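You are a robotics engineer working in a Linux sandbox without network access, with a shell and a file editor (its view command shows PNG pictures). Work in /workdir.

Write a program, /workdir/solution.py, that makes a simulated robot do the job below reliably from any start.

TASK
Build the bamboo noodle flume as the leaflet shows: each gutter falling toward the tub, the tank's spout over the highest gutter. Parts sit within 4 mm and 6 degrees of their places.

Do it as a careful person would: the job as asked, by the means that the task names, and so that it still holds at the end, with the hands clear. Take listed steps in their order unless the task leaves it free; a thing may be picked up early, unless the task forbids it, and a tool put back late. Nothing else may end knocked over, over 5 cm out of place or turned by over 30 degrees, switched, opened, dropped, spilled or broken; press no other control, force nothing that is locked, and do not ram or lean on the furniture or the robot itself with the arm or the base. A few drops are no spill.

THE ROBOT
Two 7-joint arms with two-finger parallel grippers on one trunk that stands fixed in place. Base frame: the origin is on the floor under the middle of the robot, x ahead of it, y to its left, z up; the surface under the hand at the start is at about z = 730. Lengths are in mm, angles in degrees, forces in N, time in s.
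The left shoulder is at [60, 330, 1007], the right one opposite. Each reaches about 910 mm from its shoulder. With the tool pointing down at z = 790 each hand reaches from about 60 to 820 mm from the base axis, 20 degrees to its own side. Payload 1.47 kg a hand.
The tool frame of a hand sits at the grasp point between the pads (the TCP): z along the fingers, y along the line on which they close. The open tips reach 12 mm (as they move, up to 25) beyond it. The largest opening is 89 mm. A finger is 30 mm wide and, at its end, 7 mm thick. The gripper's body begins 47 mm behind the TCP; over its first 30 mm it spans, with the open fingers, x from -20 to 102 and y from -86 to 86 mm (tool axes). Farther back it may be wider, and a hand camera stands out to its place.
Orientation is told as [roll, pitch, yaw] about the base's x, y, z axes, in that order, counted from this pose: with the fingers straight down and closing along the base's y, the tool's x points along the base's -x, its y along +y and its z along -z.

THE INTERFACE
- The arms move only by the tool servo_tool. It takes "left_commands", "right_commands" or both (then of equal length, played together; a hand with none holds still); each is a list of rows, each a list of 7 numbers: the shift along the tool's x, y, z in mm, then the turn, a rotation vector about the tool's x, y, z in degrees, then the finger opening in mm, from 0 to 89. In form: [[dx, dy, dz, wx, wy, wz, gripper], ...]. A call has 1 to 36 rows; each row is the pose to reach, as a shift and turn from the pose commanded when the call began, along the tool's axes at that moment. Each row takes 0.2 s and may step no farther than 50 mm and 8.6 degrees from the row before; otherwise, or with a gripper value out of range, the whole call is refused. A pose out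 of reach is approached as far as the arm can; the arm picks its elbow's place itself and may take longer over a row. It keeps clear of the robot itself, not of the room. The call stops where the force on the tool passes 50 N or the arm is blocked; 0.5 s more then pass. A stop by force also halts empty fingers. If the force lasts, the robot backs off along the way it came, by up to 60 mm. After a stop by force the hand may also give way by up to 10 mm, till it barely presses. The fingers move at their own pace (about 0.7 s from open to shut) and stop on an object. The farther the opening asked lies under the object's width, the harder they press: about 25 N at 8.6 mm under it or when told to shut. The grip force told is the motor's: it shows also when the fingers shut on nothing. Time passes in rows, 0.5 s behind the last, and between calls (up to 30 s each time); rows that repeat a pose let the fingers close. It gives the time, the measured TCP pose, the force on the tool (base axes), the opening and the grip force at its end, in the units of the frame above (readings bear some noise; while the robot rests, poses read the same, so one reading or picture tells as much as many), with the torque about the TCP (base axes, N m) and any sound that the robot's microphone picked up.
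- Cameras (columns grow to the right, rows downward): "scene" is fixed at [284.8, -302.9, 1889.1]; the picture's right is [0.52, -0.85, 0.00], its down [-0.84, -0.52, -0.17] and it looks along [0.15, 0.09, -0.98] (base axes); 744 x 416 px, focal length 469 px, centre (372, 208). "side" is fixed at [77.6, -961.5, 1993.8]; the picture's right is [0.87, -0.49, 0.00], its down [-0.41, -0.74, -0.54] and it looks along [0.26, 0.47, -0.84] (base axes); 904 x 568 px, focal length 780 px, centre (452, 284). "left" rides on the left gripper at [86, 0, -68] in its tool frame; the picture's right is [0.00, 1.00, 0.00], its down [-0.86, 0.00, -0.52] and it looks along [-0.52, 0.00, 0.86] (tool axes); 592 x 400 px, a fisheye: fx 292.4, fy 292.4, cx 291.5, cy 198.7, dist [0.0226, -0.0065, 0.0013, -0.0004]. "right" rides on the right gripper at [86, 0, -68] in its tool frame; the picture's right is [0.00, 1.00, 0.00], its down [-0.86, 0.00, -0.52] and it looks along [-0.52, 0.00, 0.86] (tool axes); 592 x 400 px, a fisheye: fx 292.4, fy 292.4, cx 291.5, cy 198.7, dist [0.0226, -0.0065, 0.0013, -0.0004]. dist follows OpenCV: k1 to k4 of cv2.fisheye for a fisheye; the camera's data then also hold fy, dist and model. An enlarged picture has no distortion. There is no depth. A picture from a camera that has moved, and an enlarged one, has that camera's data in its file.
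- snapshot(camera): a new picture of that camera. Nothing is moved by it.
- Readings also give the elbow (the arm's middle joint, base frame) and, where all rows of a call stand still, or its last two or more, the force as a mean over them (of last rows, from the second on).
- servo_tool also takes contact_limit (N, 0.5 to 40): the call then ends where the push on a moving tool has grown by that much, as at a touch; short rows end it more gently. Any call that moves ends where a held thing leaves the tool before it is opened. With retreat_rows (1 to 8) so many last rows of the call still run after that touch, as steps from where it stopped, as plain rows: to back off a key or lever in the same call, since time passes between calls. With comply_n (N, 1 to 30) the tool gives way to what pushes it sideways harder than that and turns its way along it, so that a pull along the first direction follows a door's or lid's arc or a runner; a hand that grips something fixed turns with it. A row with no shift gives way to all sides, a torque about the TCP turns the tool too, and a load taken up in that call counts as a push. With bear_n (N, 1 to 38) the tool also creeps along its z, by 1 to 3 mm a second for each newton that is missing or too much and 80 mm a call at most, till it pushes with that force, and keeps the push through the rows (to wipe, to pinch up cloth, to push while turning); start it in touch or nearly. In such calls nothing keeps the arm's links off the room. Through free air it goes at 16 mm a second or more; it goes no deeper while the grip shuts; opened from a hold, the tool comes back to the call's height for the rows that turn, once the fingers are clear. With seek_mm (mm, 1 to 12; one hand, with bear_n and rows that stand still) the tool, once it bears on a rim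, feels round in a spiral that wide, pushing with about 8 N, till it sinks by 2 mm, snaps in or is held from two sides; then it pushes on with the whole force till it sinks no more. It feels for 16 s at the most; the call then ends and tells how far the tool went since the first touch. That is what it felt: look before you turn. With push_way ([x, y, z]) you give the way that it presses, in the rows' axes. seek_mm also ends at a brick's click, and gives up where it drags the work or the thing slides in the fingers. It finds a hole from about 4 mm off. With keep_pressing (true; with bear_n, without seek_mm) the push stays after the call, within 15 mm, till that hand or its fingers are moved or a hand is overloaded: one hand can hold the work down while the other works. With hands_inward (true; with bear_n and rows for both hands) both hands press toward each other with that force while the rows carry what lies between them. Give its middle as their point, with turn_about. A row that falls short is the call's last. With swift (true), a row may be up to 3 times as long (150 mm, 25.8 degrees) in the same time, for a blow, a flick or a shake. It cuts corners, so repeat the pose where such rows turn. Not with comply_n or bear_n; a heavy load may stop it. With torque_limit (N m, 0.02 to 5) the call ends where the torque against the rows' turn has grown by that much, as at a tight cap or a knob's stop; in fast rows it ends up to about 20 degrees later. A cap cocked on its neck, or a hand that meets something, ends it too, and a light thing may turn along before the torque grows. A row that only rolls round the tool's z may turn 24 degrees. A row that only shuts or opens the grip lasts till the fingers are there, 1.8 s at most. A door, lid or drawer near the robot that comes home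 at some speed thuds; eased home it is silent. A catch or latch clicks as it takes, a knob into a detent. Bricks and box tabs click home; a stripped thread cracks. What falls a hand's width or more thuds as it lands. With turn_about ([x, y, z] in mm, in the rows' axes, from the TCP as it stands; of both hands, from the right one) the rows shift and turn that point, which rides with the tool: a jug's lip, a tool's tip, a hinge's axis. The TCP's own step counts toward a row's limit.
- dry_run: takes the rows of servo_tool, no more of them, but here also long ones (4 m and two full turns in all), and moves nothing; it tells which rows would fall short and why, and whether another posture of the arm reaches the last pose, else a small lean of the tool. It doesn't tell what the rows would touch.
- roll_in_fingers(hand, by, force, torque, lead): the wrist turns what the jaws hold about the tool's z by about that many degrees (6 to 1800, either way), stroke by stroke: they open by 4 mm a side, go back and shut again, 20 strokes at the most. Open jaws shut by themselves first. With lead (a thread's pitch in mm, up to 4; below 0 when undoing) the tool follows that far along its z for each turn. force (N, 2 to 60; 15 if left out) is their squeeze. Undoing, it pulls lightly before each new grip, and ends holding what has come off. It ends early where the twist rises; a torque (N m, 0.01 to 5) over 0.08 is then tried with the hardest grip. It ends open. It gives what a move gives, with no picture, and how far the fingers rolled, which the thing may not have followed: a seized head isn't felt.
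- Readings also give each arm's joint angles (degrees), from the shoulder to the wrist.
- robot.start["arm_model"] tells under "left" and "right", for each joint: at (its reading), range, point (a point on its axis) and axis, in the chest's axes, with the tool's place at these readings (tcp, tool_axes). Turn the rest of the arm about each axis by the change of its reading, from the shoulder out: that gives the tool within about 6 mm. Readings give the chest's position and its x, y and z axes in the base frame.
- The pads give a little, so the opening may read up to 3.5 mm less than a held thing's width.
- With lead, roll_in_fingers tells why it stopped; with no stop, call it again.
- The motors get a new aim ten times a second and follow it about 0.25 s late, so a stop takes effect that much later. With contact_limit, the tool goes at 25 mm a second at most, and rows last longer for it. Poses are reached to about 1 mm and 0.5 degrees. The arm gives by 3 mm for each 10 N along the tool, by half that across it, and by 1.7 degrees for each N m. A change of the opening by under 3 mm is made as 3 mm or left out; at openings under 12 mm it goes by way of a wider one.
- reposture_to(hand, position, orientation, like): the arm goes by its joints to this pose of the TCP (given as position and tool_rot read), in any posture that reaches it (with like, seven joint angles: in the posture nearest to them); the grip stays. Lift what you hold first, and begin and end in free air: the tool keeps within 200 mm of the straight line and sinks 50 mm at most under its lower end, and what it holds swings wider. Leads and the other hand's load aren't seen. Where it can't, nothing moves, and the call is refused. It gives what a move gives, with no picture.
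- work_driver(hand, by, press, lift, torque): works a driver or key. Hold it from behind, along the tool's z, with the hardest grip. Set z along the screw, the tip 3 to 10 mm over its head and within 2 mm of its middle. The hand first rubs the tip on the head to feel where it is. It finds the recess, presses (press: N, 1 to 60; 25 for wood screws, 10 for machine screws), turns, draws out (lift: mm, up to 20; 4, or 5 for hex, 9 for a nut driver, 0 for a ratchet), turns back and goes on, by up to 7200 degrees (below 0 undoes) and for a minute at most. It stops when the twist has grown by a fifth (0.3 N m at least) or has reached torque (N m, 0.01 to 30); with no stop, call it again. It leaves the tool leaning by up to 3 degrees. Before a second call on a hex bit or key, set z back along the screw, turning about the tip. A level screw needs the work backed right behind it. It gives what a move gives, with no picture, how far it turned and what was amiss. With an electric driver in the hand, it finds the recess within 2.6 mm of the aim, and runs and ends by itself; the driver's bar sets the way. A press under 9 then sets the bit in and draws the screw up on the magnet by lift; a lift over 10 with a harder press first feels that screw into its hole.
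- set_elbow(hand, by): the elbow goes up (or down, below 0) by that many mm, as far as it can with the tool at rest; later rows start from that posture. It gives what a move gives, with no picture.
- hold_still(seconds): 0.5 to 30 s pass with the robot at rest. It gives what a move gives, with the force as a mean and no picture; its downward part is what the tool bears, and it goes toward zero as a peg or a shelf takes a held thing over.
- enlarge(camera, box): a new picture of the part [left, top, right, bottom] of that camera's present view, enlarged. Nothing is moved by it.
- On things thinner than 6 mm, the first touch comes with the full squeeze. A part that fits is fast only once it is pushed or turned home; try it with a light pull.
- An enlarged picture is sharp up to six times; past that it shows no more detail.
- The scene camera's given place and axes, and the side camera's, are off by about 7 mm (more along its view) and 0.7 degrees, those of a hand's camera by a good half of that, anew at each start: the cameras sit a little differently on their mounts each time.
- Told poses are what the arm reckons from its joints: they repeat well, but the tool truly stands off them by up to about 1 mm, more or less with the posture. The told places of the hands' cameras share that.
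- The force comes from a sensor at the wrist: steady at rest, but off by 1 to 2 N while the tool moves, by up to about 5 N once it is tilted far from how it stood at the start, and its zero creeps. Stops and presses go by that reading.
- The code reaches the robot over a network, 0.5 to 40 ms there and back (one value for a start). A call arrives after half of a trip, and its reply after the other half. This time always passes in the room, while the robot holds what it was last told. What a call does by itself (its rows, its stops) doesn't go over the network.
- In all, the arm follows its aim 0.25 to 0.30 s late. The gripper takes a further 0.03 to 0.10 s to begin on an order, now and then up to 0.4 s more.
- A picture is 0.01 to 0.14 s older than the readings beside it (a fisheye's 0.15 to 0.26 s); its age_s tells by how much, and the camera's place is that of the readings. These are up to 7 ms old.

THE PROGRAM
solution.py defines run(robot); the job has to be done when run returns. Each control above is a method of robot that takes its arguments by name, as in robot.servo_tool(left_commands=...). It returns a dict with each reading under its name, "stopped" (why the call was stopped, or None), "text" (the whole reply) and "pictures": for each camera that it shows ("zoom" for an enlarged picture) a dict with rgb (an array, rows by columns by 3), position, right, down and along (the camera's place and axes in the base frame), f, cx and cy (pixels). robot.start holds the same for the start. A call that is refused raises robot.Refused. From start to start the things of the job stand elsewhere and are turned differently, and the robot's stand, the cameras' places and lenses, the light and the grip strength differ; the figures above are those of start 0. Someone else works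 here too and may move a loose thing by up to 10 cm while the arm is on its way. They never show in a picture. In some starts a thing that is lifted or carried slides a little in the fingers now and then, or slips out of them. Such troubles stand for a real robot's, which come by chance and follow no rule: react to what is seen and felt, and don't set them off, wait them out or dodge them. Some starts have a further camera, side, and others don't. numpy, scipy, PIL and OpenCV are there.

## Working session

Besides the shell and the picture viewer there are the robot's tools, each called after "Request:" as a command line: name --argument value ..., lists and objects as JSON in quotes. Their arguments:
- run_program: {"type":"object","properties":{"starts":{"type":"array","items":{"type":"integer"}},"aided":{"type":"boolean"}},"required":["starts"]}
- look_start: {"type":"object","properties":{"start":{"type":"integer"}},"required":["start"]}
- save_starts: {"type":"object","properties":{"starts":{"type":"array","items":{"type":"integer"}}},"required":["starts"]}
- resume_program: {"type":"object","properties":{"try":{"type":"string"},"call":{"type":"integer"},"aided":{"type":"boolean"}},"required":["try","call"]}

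Start 0 reads:
clock: 0.0
left_position: [448.7, 112.7, 1019.9]
left_tool_rot: [0.0, 0.0, 0.0]
left_contact_force: [0.0, 0.0, 0.0]
left_ft_torque: [0.0, 0.0, 0.0]
left_finger_gap: 89.0
left_grip_force: 0.1
left_joint angles: [31.9, -6.2, -2.6, 115.0, -0.3, 71.3, -150.5]
left_elbow: [79.1, 321.1, 1304.0]
right_position: [275.9, -667.5, 998.2]
right_tool_rot: [0.0, -0.1, 0.0]
right_contact_force: [0.0, 0.0, 0.0]
right_ft_torque: [0.0, 0.0, 0.0]
right_finger_gap: 89.0
right_grip_force: 0.1
right_joint angles: [-88.1, -16.4, 27.8, 126.6, 8.2, 68.1, 115.6]
right_elbow: [83.0, -291.0, 1300.9]
chest position: [-0.1, -0.1, 1007.1]
chest axes: [[1.0, 0.0, 0.0], [0.0, 1.0, 0.0], [0.0, 0.0, 1.0]]
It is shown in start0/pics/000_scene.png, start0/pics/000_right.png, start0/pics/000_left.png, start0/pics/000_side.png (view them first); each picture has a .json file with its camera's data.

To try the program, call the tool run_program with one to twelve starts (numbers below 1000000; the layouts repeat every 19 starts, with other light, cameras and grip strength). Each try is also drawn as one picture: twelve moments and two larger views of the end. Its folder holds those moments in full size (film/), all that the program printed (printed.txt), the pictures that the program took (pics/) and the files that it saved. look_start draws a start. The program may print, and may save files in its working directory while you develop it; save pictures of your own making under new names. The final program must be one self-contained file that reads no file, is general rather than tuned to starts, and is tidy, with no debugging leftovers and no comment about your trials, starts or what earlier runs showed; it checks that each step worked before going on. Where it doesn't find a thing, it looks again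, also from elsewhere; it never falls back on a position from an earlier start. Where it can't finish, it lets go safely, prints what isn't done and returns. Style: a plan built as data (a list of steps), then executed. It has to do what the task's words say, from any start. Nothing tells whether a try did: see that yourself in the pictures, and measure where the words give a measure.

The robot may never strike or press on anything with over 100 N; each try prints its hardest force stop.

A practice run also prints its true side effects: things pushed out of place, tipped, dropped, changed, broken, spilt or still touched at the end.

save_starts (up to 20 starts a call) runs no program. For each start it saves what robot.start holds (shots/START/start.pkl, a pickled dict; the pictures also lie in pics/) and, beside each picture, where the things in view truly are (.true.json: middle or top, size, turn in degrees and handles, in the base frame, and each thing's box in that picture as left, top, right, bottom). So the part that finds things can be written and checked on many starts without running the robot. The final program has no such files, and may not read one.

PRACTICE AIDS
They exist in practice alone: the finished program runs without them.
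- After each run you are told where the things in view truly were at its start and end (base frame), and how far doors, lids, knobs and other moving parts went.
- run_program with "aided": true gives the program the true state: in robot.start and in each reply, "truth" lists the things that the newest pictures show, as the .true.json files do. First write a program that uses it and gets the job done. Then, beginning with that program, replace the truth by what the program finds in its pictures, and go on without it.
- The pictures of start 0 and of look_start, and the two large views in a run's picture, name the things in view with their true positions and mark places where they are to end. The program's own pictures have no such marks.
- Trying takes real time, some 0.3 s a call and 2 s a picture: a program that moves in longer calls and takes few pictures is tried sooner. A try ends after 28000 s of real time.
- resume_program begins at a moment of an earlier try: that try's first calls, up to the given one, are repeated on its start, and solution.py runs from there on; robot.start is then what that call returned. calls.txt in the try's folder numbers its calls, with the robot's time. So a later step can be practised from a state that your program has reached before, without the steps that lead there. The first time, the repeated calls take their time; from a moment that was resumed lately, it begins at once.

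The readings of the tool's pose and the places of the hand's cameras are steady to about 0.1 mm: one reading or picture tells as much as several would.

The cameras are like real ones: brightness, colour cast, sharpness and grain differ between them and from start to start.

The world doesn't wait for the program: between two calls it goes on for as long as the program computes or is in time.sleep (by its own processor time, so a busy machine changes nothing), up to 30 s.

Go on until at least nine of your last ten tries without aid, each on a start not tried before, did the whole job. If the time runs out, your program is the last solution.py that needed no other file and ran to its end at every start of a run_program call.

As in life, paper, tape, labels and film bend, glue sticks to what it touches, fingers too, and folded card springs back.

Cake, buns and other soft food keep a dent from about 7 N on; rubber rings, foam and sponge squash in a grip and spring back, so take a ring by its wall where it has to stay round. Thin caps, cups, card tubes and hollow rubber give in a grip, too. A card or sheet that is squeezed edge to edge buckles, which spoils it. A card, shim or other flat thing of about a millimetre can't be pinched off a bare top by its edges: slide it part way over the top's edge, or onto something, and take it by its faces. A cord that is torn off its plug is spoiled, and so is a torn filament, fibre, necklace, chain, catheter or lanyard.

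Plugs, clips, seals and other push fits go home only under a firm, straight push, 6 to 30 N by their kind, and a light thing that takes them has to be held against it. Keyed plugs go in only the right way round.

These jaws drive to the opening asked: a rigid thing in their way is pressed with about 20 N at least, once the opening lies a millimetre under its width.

```bash
cd /workdir; ls -laR . | head -50; cat start0/pics/*.json; nproc; python3 -V
```

```text
.:
total 16
drwxr-xr-x  4 agent agent 4096 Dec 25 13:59 .
drwxr-xr-x 22 root  root  4096 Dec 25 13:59 ..
drwxr-xr-x  2 agent agent 4096 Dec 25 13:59 pics
drwxr-xr-x  3 agent agent 4096 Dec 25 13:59 start0

./pics:
total 8
drwxr-xr-x 2 agent agent 4096 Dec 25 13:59 .
drwxr-xr-x 4 agent agent 4096 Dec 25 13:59 ..

./start0:
total 12
drwxr-xr-x 3 agent agent 4096 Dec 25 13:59 .
drwxr-xr-x 4 agent agent 4096 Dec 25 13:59 ..
drwxr-xr-x 2 agent agent 4096 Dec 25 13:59 pics

./start0/pics:
total 1964
drwxr-xr-x 2 agent agent   4096 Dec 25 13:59 .
drwxr-xr-x 3 agent agent   4096 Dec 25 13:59 ..
-rw-r--r-- 1 agent agent    269 Jan  1  1970 000_left.json
-rw-r--r-- 1 agent agent 351043 Jan  1  1970 000_left.png
-rw-r--r-- 1 agent agent    270 Jan  1  1970 000_right.json
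-rw-r--r-- 1 agent agent 301891 Jan  1  1970 000_right.png
-rw-r--r-- 1 agent agent    197 Jan  1  1970 000_scene.json
-rw-r--r-- 1 agent agent 489176 Jan  1  1970 000_scene.png
-rw-r--r-- 1 agent agent    196 Jan  1  1970 000_side.json
-rw-r--r-- 1 agent agent 839214 Jan  1  1970 000_side.png
{"position": [361.6, 112.0, 1088.4], "right": [0.0009, 1.0, 0.0002], "down": [0.8559, -0.0009, 0.517], "along": [0.517, -0.0002, -0.8559], "f": 292.4, "cx": 291.5, "cy": 198.7, "fy": 292.4, "dist": [0.0226, -0.0065, 0.0013, -0.0004], "model": "fisheye", "age_s": 0.243}{"position": [189.7, -666.9, 1066.4], "right": [0.0016, 1.0, -0.0008], "down": [0.855, -0.0009, 0.5185], "along": [0.5185, -0.0015, -0.855], "f": 292.4, "cx": 291.5, "cy": 198.7, "fy": 292.4, "dist": [0.0226, -0.0065, 0.0013, -0.0004], "model": "fisheye", "age_s": 0.16}{"position": [284.8, -302.9, 1889.1], "right": [0.5232, -0.8522, 0.0], "down": [-0.8391, -0.5152, -0.1744], "along": [0.1486, 0.0913, -0.9847], "f": 469.2, "cx": 372.0, "cy": 208.0, "age_s": 0.028}{"position": [77.6, -961.5, 1993.8], "right": [0.8741, -0.4858, 0.0], "down": [-0.4087, -0.7353, -0.5407], "along": [0.2627, 0.4726, -0.8412], "f": 780.3, "cx": 452.0, "cy": 284.0, "age_s": 0.038}2
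Python 3.13.15
```

View /workdir/start0/pics/000_scene.png

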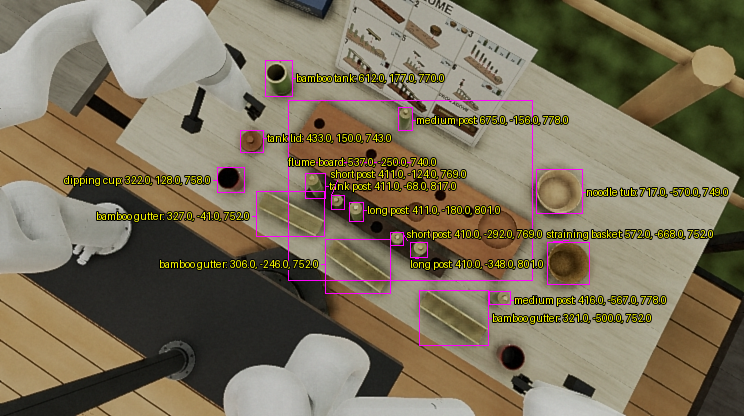

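View /workdir/start0/pics/000_side.png

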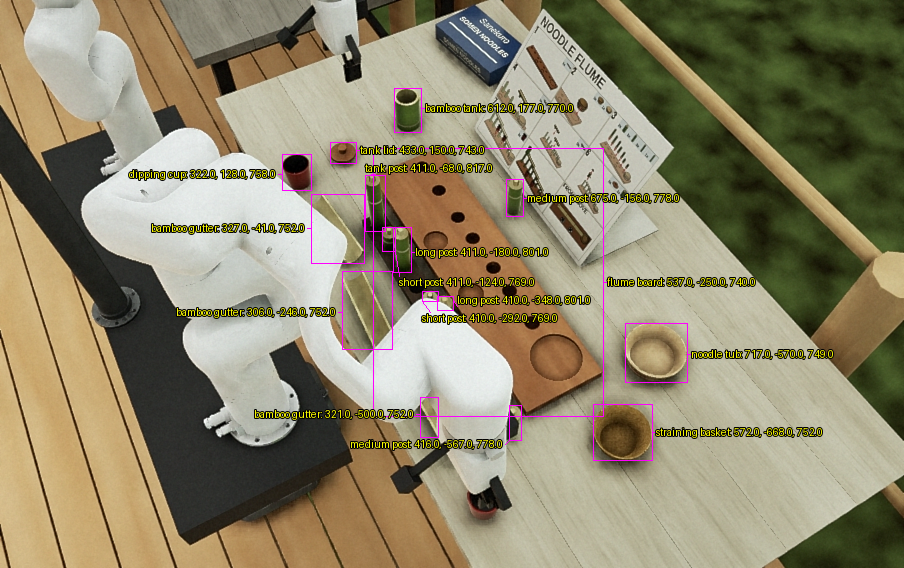

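View /workdir/start0/pics/000_left.png

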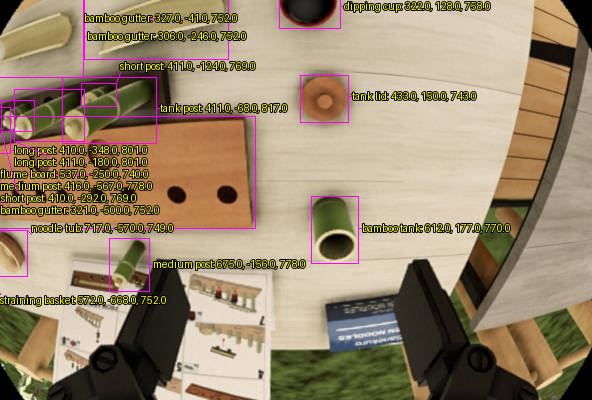

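View /workdir/start0/pics/000_right.png

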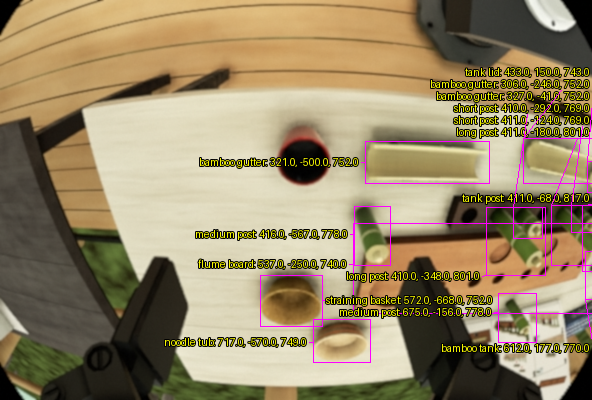

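Request:
save_starts --starts '[0,1,2,3,4,5,6,7,8,9,10,11,12,13,14,15,16,17,18]'

```text
shots/0: start.pkl, pics/000_scene.true.json, pics/000_right.true.json, pics/000_left.true.json, pics/000_side.true.json
shots/1: start.pkl, pics/000_scene.true.json, pics/000_right.true.json, pics/000_left.true.json, pics/000_side.true.json
shots/2: start.pkl, pics/000_scene.true.json, pics/000_right.true.json, pics/000_left.true.json, pics/000_side.true.json
shots/3: start.pkl, pics/000_scene.true.json, pics/000_right.true.json, pics/000_left.true.json, pics/000_side.true.json
shots/4: start.pkl, pics/000_scene.true.json, pics/000_right.true.json, pics/000_left.true.json, pics/000_side.true.json
shots/5: start.pkl, pics/000_scene.true.json, pics/000_right.true.json, pics/000_left.true.json, pics/000_side.true.json
shots/6: start.pkl, pics/000_scene.true.json, pics/000_right.true.json, pics/000_left.true.json, pics/000_side.true.json
shots/7: start.pkl, pics/000_scene.true.json, pics/000_right.true.json, pics/000_left.true.json, pics/000_side.true.json
shots/8: start.pkl, pics/000_scene.true.json, pics/000_right.true.json, pics/000_left.true.json, pics/000_side.true.json
shots/9: start.pkl, pics/000_scene.true.json, pics/000_right.true.json, pics/000_left.true.json, pics/000_side.true.json
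shots/10: start.pkl, pics/000_scene.true.json, pics/000_right.true.json, pics/000_left.true.json, pics/000_side.true.json
shots/11: start.pkl, pics/000_scene.true.json, pics/000_right.true.json, pics/000_left.true.json, pics/000_side.true.json
shots/12: start.pkl, pics/000_scene.true.json, pics/000_right.true.json, pics/000_left.true.json, pics/000_side.true.json
shots/13: start.pkl, pics/000_scene.true.json, pics/000_right.true.json, pics/000_left.true.json, pics/000_side.true.json
shots/14: start.pkl, pics/000_scene.true.json, pics/000_right.true.json, pics/000_left.true.json, pics/000_side.true.json
shots/15: start.pkl, pics/000_scene.true.json, pics/000_right.true.json, pics/000_left.true.json, pics/000_side.true.json
shots/16: start.pkl, pics/000_scene.true.json, pics/000_right.true.json, pics/000_left.true.json, pics/000_side.true.json
shots/17: start.pkl, pics/000_scene.true.json, pics/000_right.true.json, pics/000_left.true.json, pics/000_side.true.json
shots/18: start.pkl, pics/000_scene.true.json, pics/000_right.true.json, pics/000_left.true.json, pics/000_side.true.json
```

```bash
cd /workdir; cat > solution.py <<'E'
def run(robot):
    print({k:v for k,v in robot.start.items() if k!='pictures'})
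    r=robot.enlarge(camera='side',box=[470,0,690,280])
    print(r['text'])
    r=robot.enlarge(camera='side',box=[480,0,620,140])
    r=robot.enlarge(camera='side',box=[550,60,690,200])
    r=robot.enlarge(camera='side',box=[470,100,620,270])
    r=robot.enlarge(camera='scene',box=[330,0,540,150])
    r=robot.enlarge(camera='scene',box=[280,90,540,300])
E
```

```text
(no output)
```

Request:
run_program --starts '[0]' --aided true

```text
start 0: the program ran to its end; ended at 0 s after 6 calls; force stops 0; side effects: none; picture: runs/002_start0/film.png
truly, at the start (base frame, mm): flume board middle [537.0, -250.0, 740.0], turned -90.0 degrees; tank post middle [411.0, -68.0, 817.0], turned -90.0 degrees; long post middle [410.0, -348.0, 801.0], turned -90.0 degrees; long post middle [411.0, -180.0, 801.0], turned -90.0 degrees; medium post middle [416.0, -567.0, 778.0], turned 160.0 degrees; medium post middle [675.0, -156.0, 778.0], turned -139.0 degrees; short post middle [411.0, -124.0, 769.0], turned -90.0 degrees; short post middle [410.0, -292.0, 769.0], turned -90.0 degrees; bamboo gutter middle [327.0, -41.0, 752.0], turned -85.0 degrees; bamboo gutter middle [306.0, -246.0, 752.0], turned -94.0 degrees; bamboo gutter middle [321.0, -500.0, 752.0], turned 89.0 degrees; bamboo tank middle [612.0, 177.0, 770.0], turned 35.0 degrees; tank lid middle [433.0, 150.0, 743.0], turned -123.0 degrees; noodle tub middle [717.0, -570.0, 749.0], turned -180.0 degrees; straining basket middle [572.0, -668.0, 752.0], turned 74.0 degrees; dipping cup middle [322.0, 128.0, 758.0], turned -92.0 degrees
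truly, at the end (base frame, mm): flume board middle [537.0, -250.0, 740.0], turned -90.0 degrees; tank post middle [411.0, -68.0, 817.0], turned -90.0 degrees; long post middle [410.0, -348.0, 801.0], turned -90.0 degrees; long post middle [411.0, -180.0, 801.0], turned -90.0 degrees; medium post middle [416.0, -567.0, 778.0], turned 160.0 degrees; medium post middle [675.0, -156.0, 778.0], turned -139.0 degrees; short post middle [411.0, -124.0, 769.0], turned -90.0 degrees; short post middle [410.0, -292.0, 769.0], turned -90.0 degrees; bamboo gutter middle [327.0, -41.0, 752.0], turned -85.0 degrees; bamboo gutter middle [306.0, -246.0, 752.0], turned -94.0 degrees; bamboo gutter middle [321.0, -500.0, 752.0], turned 89.0 degrees; bamboo tank middle [612.0, 177.0, 770.0], turned 35.0 degrees; tank lid middle [433.0, 150.0, 743.0], turned -123.0 degrees; noodle tub middle [717.0, -570.0, 749.0], turned -180.0 degrees; straining basket middle [572.0, -668.0, 752.0], turned 74.0 degrees; dipping cup middle [322.0, 128.0, 758.0], turned -92.0 degrees
o gutter', 'centre': [306.0, -246.0, 752.0], 'size': [161.0, 44.0, 44.0], 'yaw': -94.0, 'tilt': 0, 'foot_top_z': [730.0, 774.0]}, {'name': 'bamboo gutter', 'centre': [321.0, -500.0, 752.0], 'size': [161.0, 44.0, 44.0], 'yaw': 89.0, 'tilt': 0, 'foot_top_z': [730.0, 774.0]}, {'name': 'bamboo tank', 'centre': [612.0, 177.0, 770.0], 'size': [84.0, 54.0, 80.0], 'yaw': 35.0, 'tilt': 0, 'foot_top_z': [730.0, 810.0]}, {'name': 'tank lid', 'centre': [433.0, 150.0, 743.0], 'size': [56.0, 56.0, 27.0], 'yaw': -123.0, 'tilt': 0, 'foot_top_z': [730.0, 757.0]}, {'name': 'noodle tub', 'centre': [717.0, -570.0, 749.0], 'size': [110.0, 107.0, 37.0], 'yaw': -180.0, 'tilt': 0, 'foot_top_z': [730.0, 767.0]}, {'name': 'straining basket', 'centre':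 [572.0, -668.0, 752.0], 'size': [98.0, 96.0, 43.0], 'yaw': 74.0, 'tilt': 0, 'foot_top_z': [730.0, 773.0]}, {'name': 'dipping cup', 'centre': [322.0, 128.0, 758.0], 'size': [56.0, 55.0, 55.0], 'yaw': -92.0, 'tilt': 0, 'foot_top_z': [730.0, 785.0]}], 'arm_model': {'left': {'at': [31.94, -6.23, -2.59, 115.03, -0.31, 71.25, -150.52], 'range': [[-175.0, 175.0], [-116.0, 118.0], [-175.0, 175.0], [-3.0, 181.0], [-175.0, 175.0], [-95.0, 178.0], [-175.0, 175.0]], 'point': [[60.0, 330.0, 0.0], [60.0, 330.0, 0.0], [33.0, 346.8, 291.3], [78.5, 321.2, 297.0], [382.7, 149.8, 259.9], [382.7, 149.8, 259.9], [448.8, 112.5, 162.8]], 'axis': [[0.0, 0.0, -1.0], [0.5291, 0.8486, 0.0], [0.0921, -0.0574, -0.9941], [0.4905, 0.8715, -0.0049], [-0.8241, 0.4656, 0.3224], [0.492, 0.8706, 0.0002], [0.0008, -0.0007, 1.0]], 'slides': [False, False, False, False, False, False, False], 'tcp': [448.7, 112.6, 13.0], 'tool_axes': [[-1.0, -0.0001, 0.0008], [-0.0001, 1.0, 0.0007], [-0.0008, 0.0007, -1.0]]}, 'right': {'at': [-88.12, -16.36, 27.75, 126.62, 8.17, 68.12, 115.64], 'range': [[-175.0, 175.0], [-116.0, 118.0], [-175.0, 175.0], [-3.0, 181.0], [-175.0, 175.0], [-95.0, 178.0], [-175.0, 175.0]], 'point': [[60.0, -330.0, 0.0], [60.0, -330.0, 0.0], [57.3, -247.5, 281.1], [83.2, -291.3, 294.2], [242.9, -598.9, 238.0], [242.9, -598.9, 238.0], [275.9, -667.4, 141.0]], 'axis': [[0.0, 0.0, 1.0], [0.9995, 0.0328, 0.0], [-0.0092, 0.2816, 0.9595], [0.8698, 0.4756, -0.1312], [0.4015, -0.8369, -0.3722], [0.9018, 0.4323, 0.0007], [0.0009, -0.0002, -1.0]], 'slides': [False, False, False, False, False, False, False], 'tcp': [276.0, -667.5, -8.8], 'tool_axes': [[-1.0, 0.0005, -0.0009], [0.0005, 1.0, -0.0002], [0.0009, -0.0002, -1.0]]}}}
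2.03 times; it has an f, cx and cy of its own
```

```bash
cd /workdir; ls -R runs; cat runs/002_start0/printed.txt | head -c 5000; cat shots/0/pics/000_scene.true.json; ls -R shots/0
```

```text
runs:
002_start0

runs/002_start0:
calls.txt
film
film.png
pics
printed.txt
solution.py

runs/002_start0/film:
00_0s.png
01_0s.png
02_0s.png
03_0s.png
04_0s.png
05_0s.png
06_0s.png
07_0s.png
08_0s.png
09_0s.png
10_0s.png
11_0s.png

runs/002_start0/pics:
000_left.json
000_left.png
000_right.json
000_right.png
000_scene.json
000_scene.png
000_side.json
000_side.png
001_zoom.json
001_zoom.png
002_zoom.json
002_zoom.png
003_zoom.json
003_zoom.png
004_zoom.json
004_zoom.png
005_zoom.json
005_zoom.png
006_zoom.json
006_zoom.png
{'stopped': None, 'text': 'clock: 0.0\nleft_position: [448.7, 112.7, 1019.9]\nleft_tool_rot: [0.0, 0.0, 0.0]\nleft_contact_force: [0.0, 0.0, 0.0]\nleft_ft_torque: [0.0, 0.0, 0.0]\nleft_finger_gap: 89.0\nleft_grip_force: 0.1\nleft_joint angles: [31.9, -6.2, -2.6, 115.0, -0.3, 71.3, -150.5]\nleft_elbow: [79.1, 321.1, 1304.0]\nright_position: [275.9, -667.5, 998.2]\nright_tool_rot: [0.0, -0.1, 0.0]\nright_contact_force: [0.0, 0.0, 0.0]\nright_ft_torque: [0.0, 0.0, 0.0]\nright_finger_gap: 89.0\nright_grip_force: 0.1\nright_joint angles: [-88.1, -16.4, 27.8, 126.6, 8.2, 68.1, 115.6]\nright_elbow: [83.0, -291.0, 1300.9]\nchest position: [-0.1, -0.1, 1007.1]\nchest axes: [[1.0, 0.0, 0.0], [0.0, 1.0, 0.0], [0.0, 0.0, 1.0]]', 'clock': 0.0, 'left_position': [448.7, 112.7, 1019.9], 'left_tool_rot': [0.0, 0.0, 0.0], 'left_contact_force': [0.0, 0.0, 0.0], 'left_ft_torque': [0.0, 0.0, 0.0], 'left_finger_gap': 89.0, 'left_grip_force': 0.1, 'left_joint angles': [31.9, -6.2, -2.6, 115.0, -0.3, 71.3, -150.5], 'left_elbow': [79.1, 321.1, 1304.0], 'right_position': [275.9, -667.5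, 998.2], 'right_tool_rot': [0.0, -0.1, 0.0], 'right_contact_force': [0.0, 0.0, 0.0], 'right_ft_torque': [0.0, 0.0, 0.0], 'right_finger_gap': 89.0, 'right_grip_force': 0.1, 'right_joint angles': [-88.1, -16.4, 27.8, 126.6, 8.2, 68.1, 115.6], 'right_elbow': [83.0, -291.0, 1300.9], 'chest position': [-0.1, -0.1, 1007.1], 'chest axes': [[1.0, 0.0, 0.0], [0.0, 1.0, 0.0], [0.0, 0.0, 1.0]], 'truth': [{'name': 'flume board', 'centre': [537.0, -250.0, 740.0], 'size': [610.0, 160.0, 20.0], 'yaw': -90.0, 'tilt': 0, 'foot_top_z': [730.0, 750.0]}, {'name': 'tank post', 'centre': [411.0, -68.0, 817.0], 'size': [28.0, 28.0, 160.0], 'yaw': -90.0, 'tilt': 0, 'foot_top_z': [737.0, 897.0]}, {'name': 'long post', 'centre': [410.0, -348.0, 801.0], 'size': [28.0, 28.0, 128.0], 'yaw': -90.0, 'tilt': 0, 'foot_top_z': [737.0, 865.0]}, {'name': 'long post', 'centre': [411.0, -180.0, 801.0], 'size': [28.0, 28.0, 128.0], 'yaw': -90.0, 'tilt': 0, 'foot_top_z': [737.0, 865.0]}, {'name': 'medium post', 'centre': [416.0, -567.0, 778.0], 'size': [28.0, 28.0, 96.0], 'yaw': 160.0, 'tilt': 0, 'foot_top_z': [730.0, 826.0]}, {'name': 'medium post', 'centre': [675.0, -156.0, 778.0], 'size': [28.0, 28.0, 96.0], 'yaw': -139.0, 'tilt': 0, 'foot_top_z': [730.0, 826.0]}, {'name': 'short post', 'centre': [411.0, -124.0, 769.0], 'size': [28.0, 28.0, 64.0], 'yaw': -90.0, 'tilt': 0, 'foot_top_z': [737.0, 801.0]}, {'name': 'short post', 'centre': [410.0, -292.0, 769.0], 'size': [28.0, 28.0, 64.0], 'yaw': -90.0, 'tilt': 0, 'foot_top_z': [737.0, 801.0]}, {'name': 'bamboo gutter', 'centre': [327.0, -41.0, 752.0], 'size': [161.0, 44.0, 44.0], 'yaw': -85.0, 'tilt': 0, 'foot_top_z': [730.0, 774.0]}, {'name': 'bamboo gutter', 'centre': [306.0, -246.0, 752.0], 'size': [161.0, 44.0, 44.0], 'yaw': -94.0, 'tilt': 0, 'foot_top_z':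 [730.0, 774.0]}, {'name': 'bamboo gutter', 'centre': [321.0, -500.0, 752.0], 'size': [161.0, 44.0, 44.0], 'yaw': 89.0, 'tilt': 0, 'foot_top_z': [730.0, 774.0]}, {'name': 'bamboo tank', 'centre': [612.0, 177.0, 770.0], 'size': [84.0, 54.0, 80.0], 'yaw': 35.0, 'tilt': 0, 'foot_top_z': [730.0, 810.0]}, {'name': 'tank lid', 'centre': [433.0, 150.0, 743.0], 'size': [56.0, 56.0, 27.0], 'yaw': -123.0, 'tilt': 0, 'foot_top_z': [730.0, 757.0]}, {'name': 'noodle tub', 'centre': [717.0, -570.0, 749.0], 'size': [110.0, 107.0, 37.0], 'yaw': -180.0, 'tilt': 0, 'foot_top_z': [730.0, 767.0]}, {'name': 'straining basket', 'centre': [572.0, -668.0, 752.0], 'size': [98.0, 96.0, 43.0], 'yaw': 74.0, 'tilt': 0, 'foot_top_z': [730.0, 773.0]}, {'name': 'dipping cup', 'centre': [322.0, 128.0, 758.0], 'size': [56.0, 55.0, 55.0], 'yaw': -92.0, 'tilt': 0, 'foot_top_z': [730.0, 785.0]}], 'arm_model': {'left': {'at': [31.94, -6.23, -2.59, 115.03, -0.31, 71.25, -150.52], 'range': [[-175.0, 175.0], [-116.0, 118.0], [-175.0, 175.0], [-3.0, 181.0], [-175.0, 175.0], [-95.0, 178.0], [-175.0, 175.0]], 'point': [[60.0, 330.0, 0.0], [60.0, 330.0, 0.0], [33.0, 346.8, 291.3], [78.5, 321.2, 297.0], [382.7, 149.8, 259.9], [382.7, 149.8, 259.9], [448.8, 112.5, 162.8]], 'axis': [[0.0, 0.0, -1.0], [0.5291, 0.8486, 0.0], [0.0921, -0.0574, -0.9941], [0.4905, 0.8715, -0.0049], [-0.8241, 0.4656, 0.3224], [0.492, 0.8706, 0.0002], [0.0008, -0.0007, 1.0]], 'slides': [False, False, False, False, False, False, False], 'tcp': [448.7, 112.6, 13.0], 'tool_axes': [[-1.0, -0.0001, 0.0008], [-0.0001, 1.0, 0.0007], [-0.0008, 0.0007, -1.0]]}, 'right': {'at': [-88.12, -16.36, 27.75, 126.62, 8.17, 68.12, 115.64], 'range': [[-175.0, 175.0], [-116.0, 118.0], [-175.0, 175.0], [-3.0, 181.0], [-175.0, 175.0], [-95.0, 178.0], [-175.0, 175.0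]], 'point': [[60.0, -330.0, 0.0], [60.0, -330.0, 0.0], [57.3, -247.5, 281.1], [83.2, -291.3, 294.2], [242.9, -598.9, 238.0], [242.9, -598.9, 238.0], [275.9, -667.4, 141.0]], 'axis': [[0.0, 0.0, 1.0], [0.9995, 0.0328, 0.0], [-0.0092, 0.2816, 0.9595], [0.8698, 0.4756, -0.1312], [0.4015, -0.8369, -0.3722], [0.9018, 0.432{"time_s": 0.0, "things": [{"name": "flume board", "centre": [537.0, -250.0, 740.0], "size": [610.0, 160.0, 20.0], "yaw": -90.0, "tilt": 0, "foot_top_z": [730.0, 750.0], "box": [288, 100, 532, 280]}, {"name": "tank post", "centre": [411.0, -68.0, 817.0], "size": [28.0, 28.0, 160.0], "yaw": -90.0, "tilt": 0, "foot_top_z": [737.0, 897.0], "box": [305, 173, 325, 198]}, {"name": "long post", "centre": [410.0, -348.0, 801.0], "size": [28.0, 28.0, 128.0], "yaw": -90.0, "tilt": 0, "foot_top_z": [737.0, 865.0], "box": [410, 242, 427, 257]}, {"name": "long post", "centre": [411.0, -180.0, 801.0], "size": [28.0, 28.0, 128.0], "yaw": -90.0, "tilt": 0, "foot_top_z": [737.0, 865.0], "box": [349, 202, 363, 221]}, {"name": "medium post", "centre": [416.0, -567.0, 778.0], "size": [28.0, 28.0, 96.0], "yaw": 160.0, "tilt": 0, "foot_top_z": [730.0, 826.0], "box": [489, 291, 510, 304]}, {"name": "medium post", "centre": [675.0, -156.0, 778.0], "size": [28.0, 28.0, 96.0], "yaw": -139.0, "tilt": 0, "foot_top_z": [730.0, 826.0], "box": [398, 107, 412, 130]}, {"name": "short post", "centre": [411.0, -124.0, 769.0], "size": [28.0, 28.0, 64.0], "yaw": -90.0, "tilt": 0, "foot_top_z": [737.0, 801.0], "box": [331, 195, 344, 209]}, {"name": "short post", "centre": [410.0, -292.0, 769.0], "size": [28.0, 28.0, 64.0], "yaw": -90.0, "tilt": 0, "foot_top_z": [737.0, 801.0], "box": [390, 232, 403, 245]}, {"name": "bamboo gutter", "centre": [327.0, -41.0, 752.0], "size": [161.0, 44.0, 44.0], "yaw":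 -85.0, "tilt": 0, "foot_top_z": [730.0, 774.0], "box": [256, 191, 324, 236]}, {"name": "bamboo gutter", "centre": [306.0, -246.0, 752.0], "size": [161.0, 44.0, 44.0], "yaw": -94.0, "tilt": 0, "foot_top_z": [730.0, 774.0], "box": [325, 239, 390, 293]}, {"name": "bamboo gutter", "centre": [321.0, -500.0, 752.0], "size": [161.0, 44.0, 44.0], "yaw": 89.0, "tilt": 0, "foot_top_z": [730.0, 774.0], "box": [419, 290, 488, 345]}, {"name": "bamboo tank", "centre": [612.0, 177.0, 770.0], "size": [84.0, 54.0, 80.0], "yaw": 35.0, "tilt": 0, "foot_top_z": [730.0, 810.0], "box": [265, 60, 292, 96]}, {"name": "tank lid", "centre": [433.0, 150.0, 743.0], "size": [56.0, 56.0, 27.0], "yaw": -123.0, "tilt": 0, "foot_top_z": [730.0, 757.0], "box": [240, 130, 263, 152]}, {"name": "noodle tub", "centre": [717.0, -570.0, 749.0], "size": [110.0, 107.0, 37.0], "yaw": -180.0, "tilt": 0, "foot_top_z": [730.0, 767.0], "box": [536, 169, 582, 213]}, {"name": "straining basket", "centre": [572.0, -668.0, 752.0], "size": [98.0, 96.0, 43.0], "yaw": 74.0, "tilt": 0, "foot_top_z": [730.0, 773.0], "box": [547, 242, 589, 284]}, {"name": "dipping cup", "centre": [322.0, 128.0, 758.0], "size": [56.0, 55.0, 55.0], "yaw": -92.0, "tilt": 0, "foot_top_z": [730.0, 785.0], "box": [217, 167, 244, 192]}]}shots/0:
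pics
start.pkl

shots/0/pics:
000_left.json
000_left.png
000_left.true.json
000_right.json
000_right.png
000_right.true.json
000_scene.json
000_scene.png
000_scene.true.json
000_side.json
000_side.png
000_side.true.json
```

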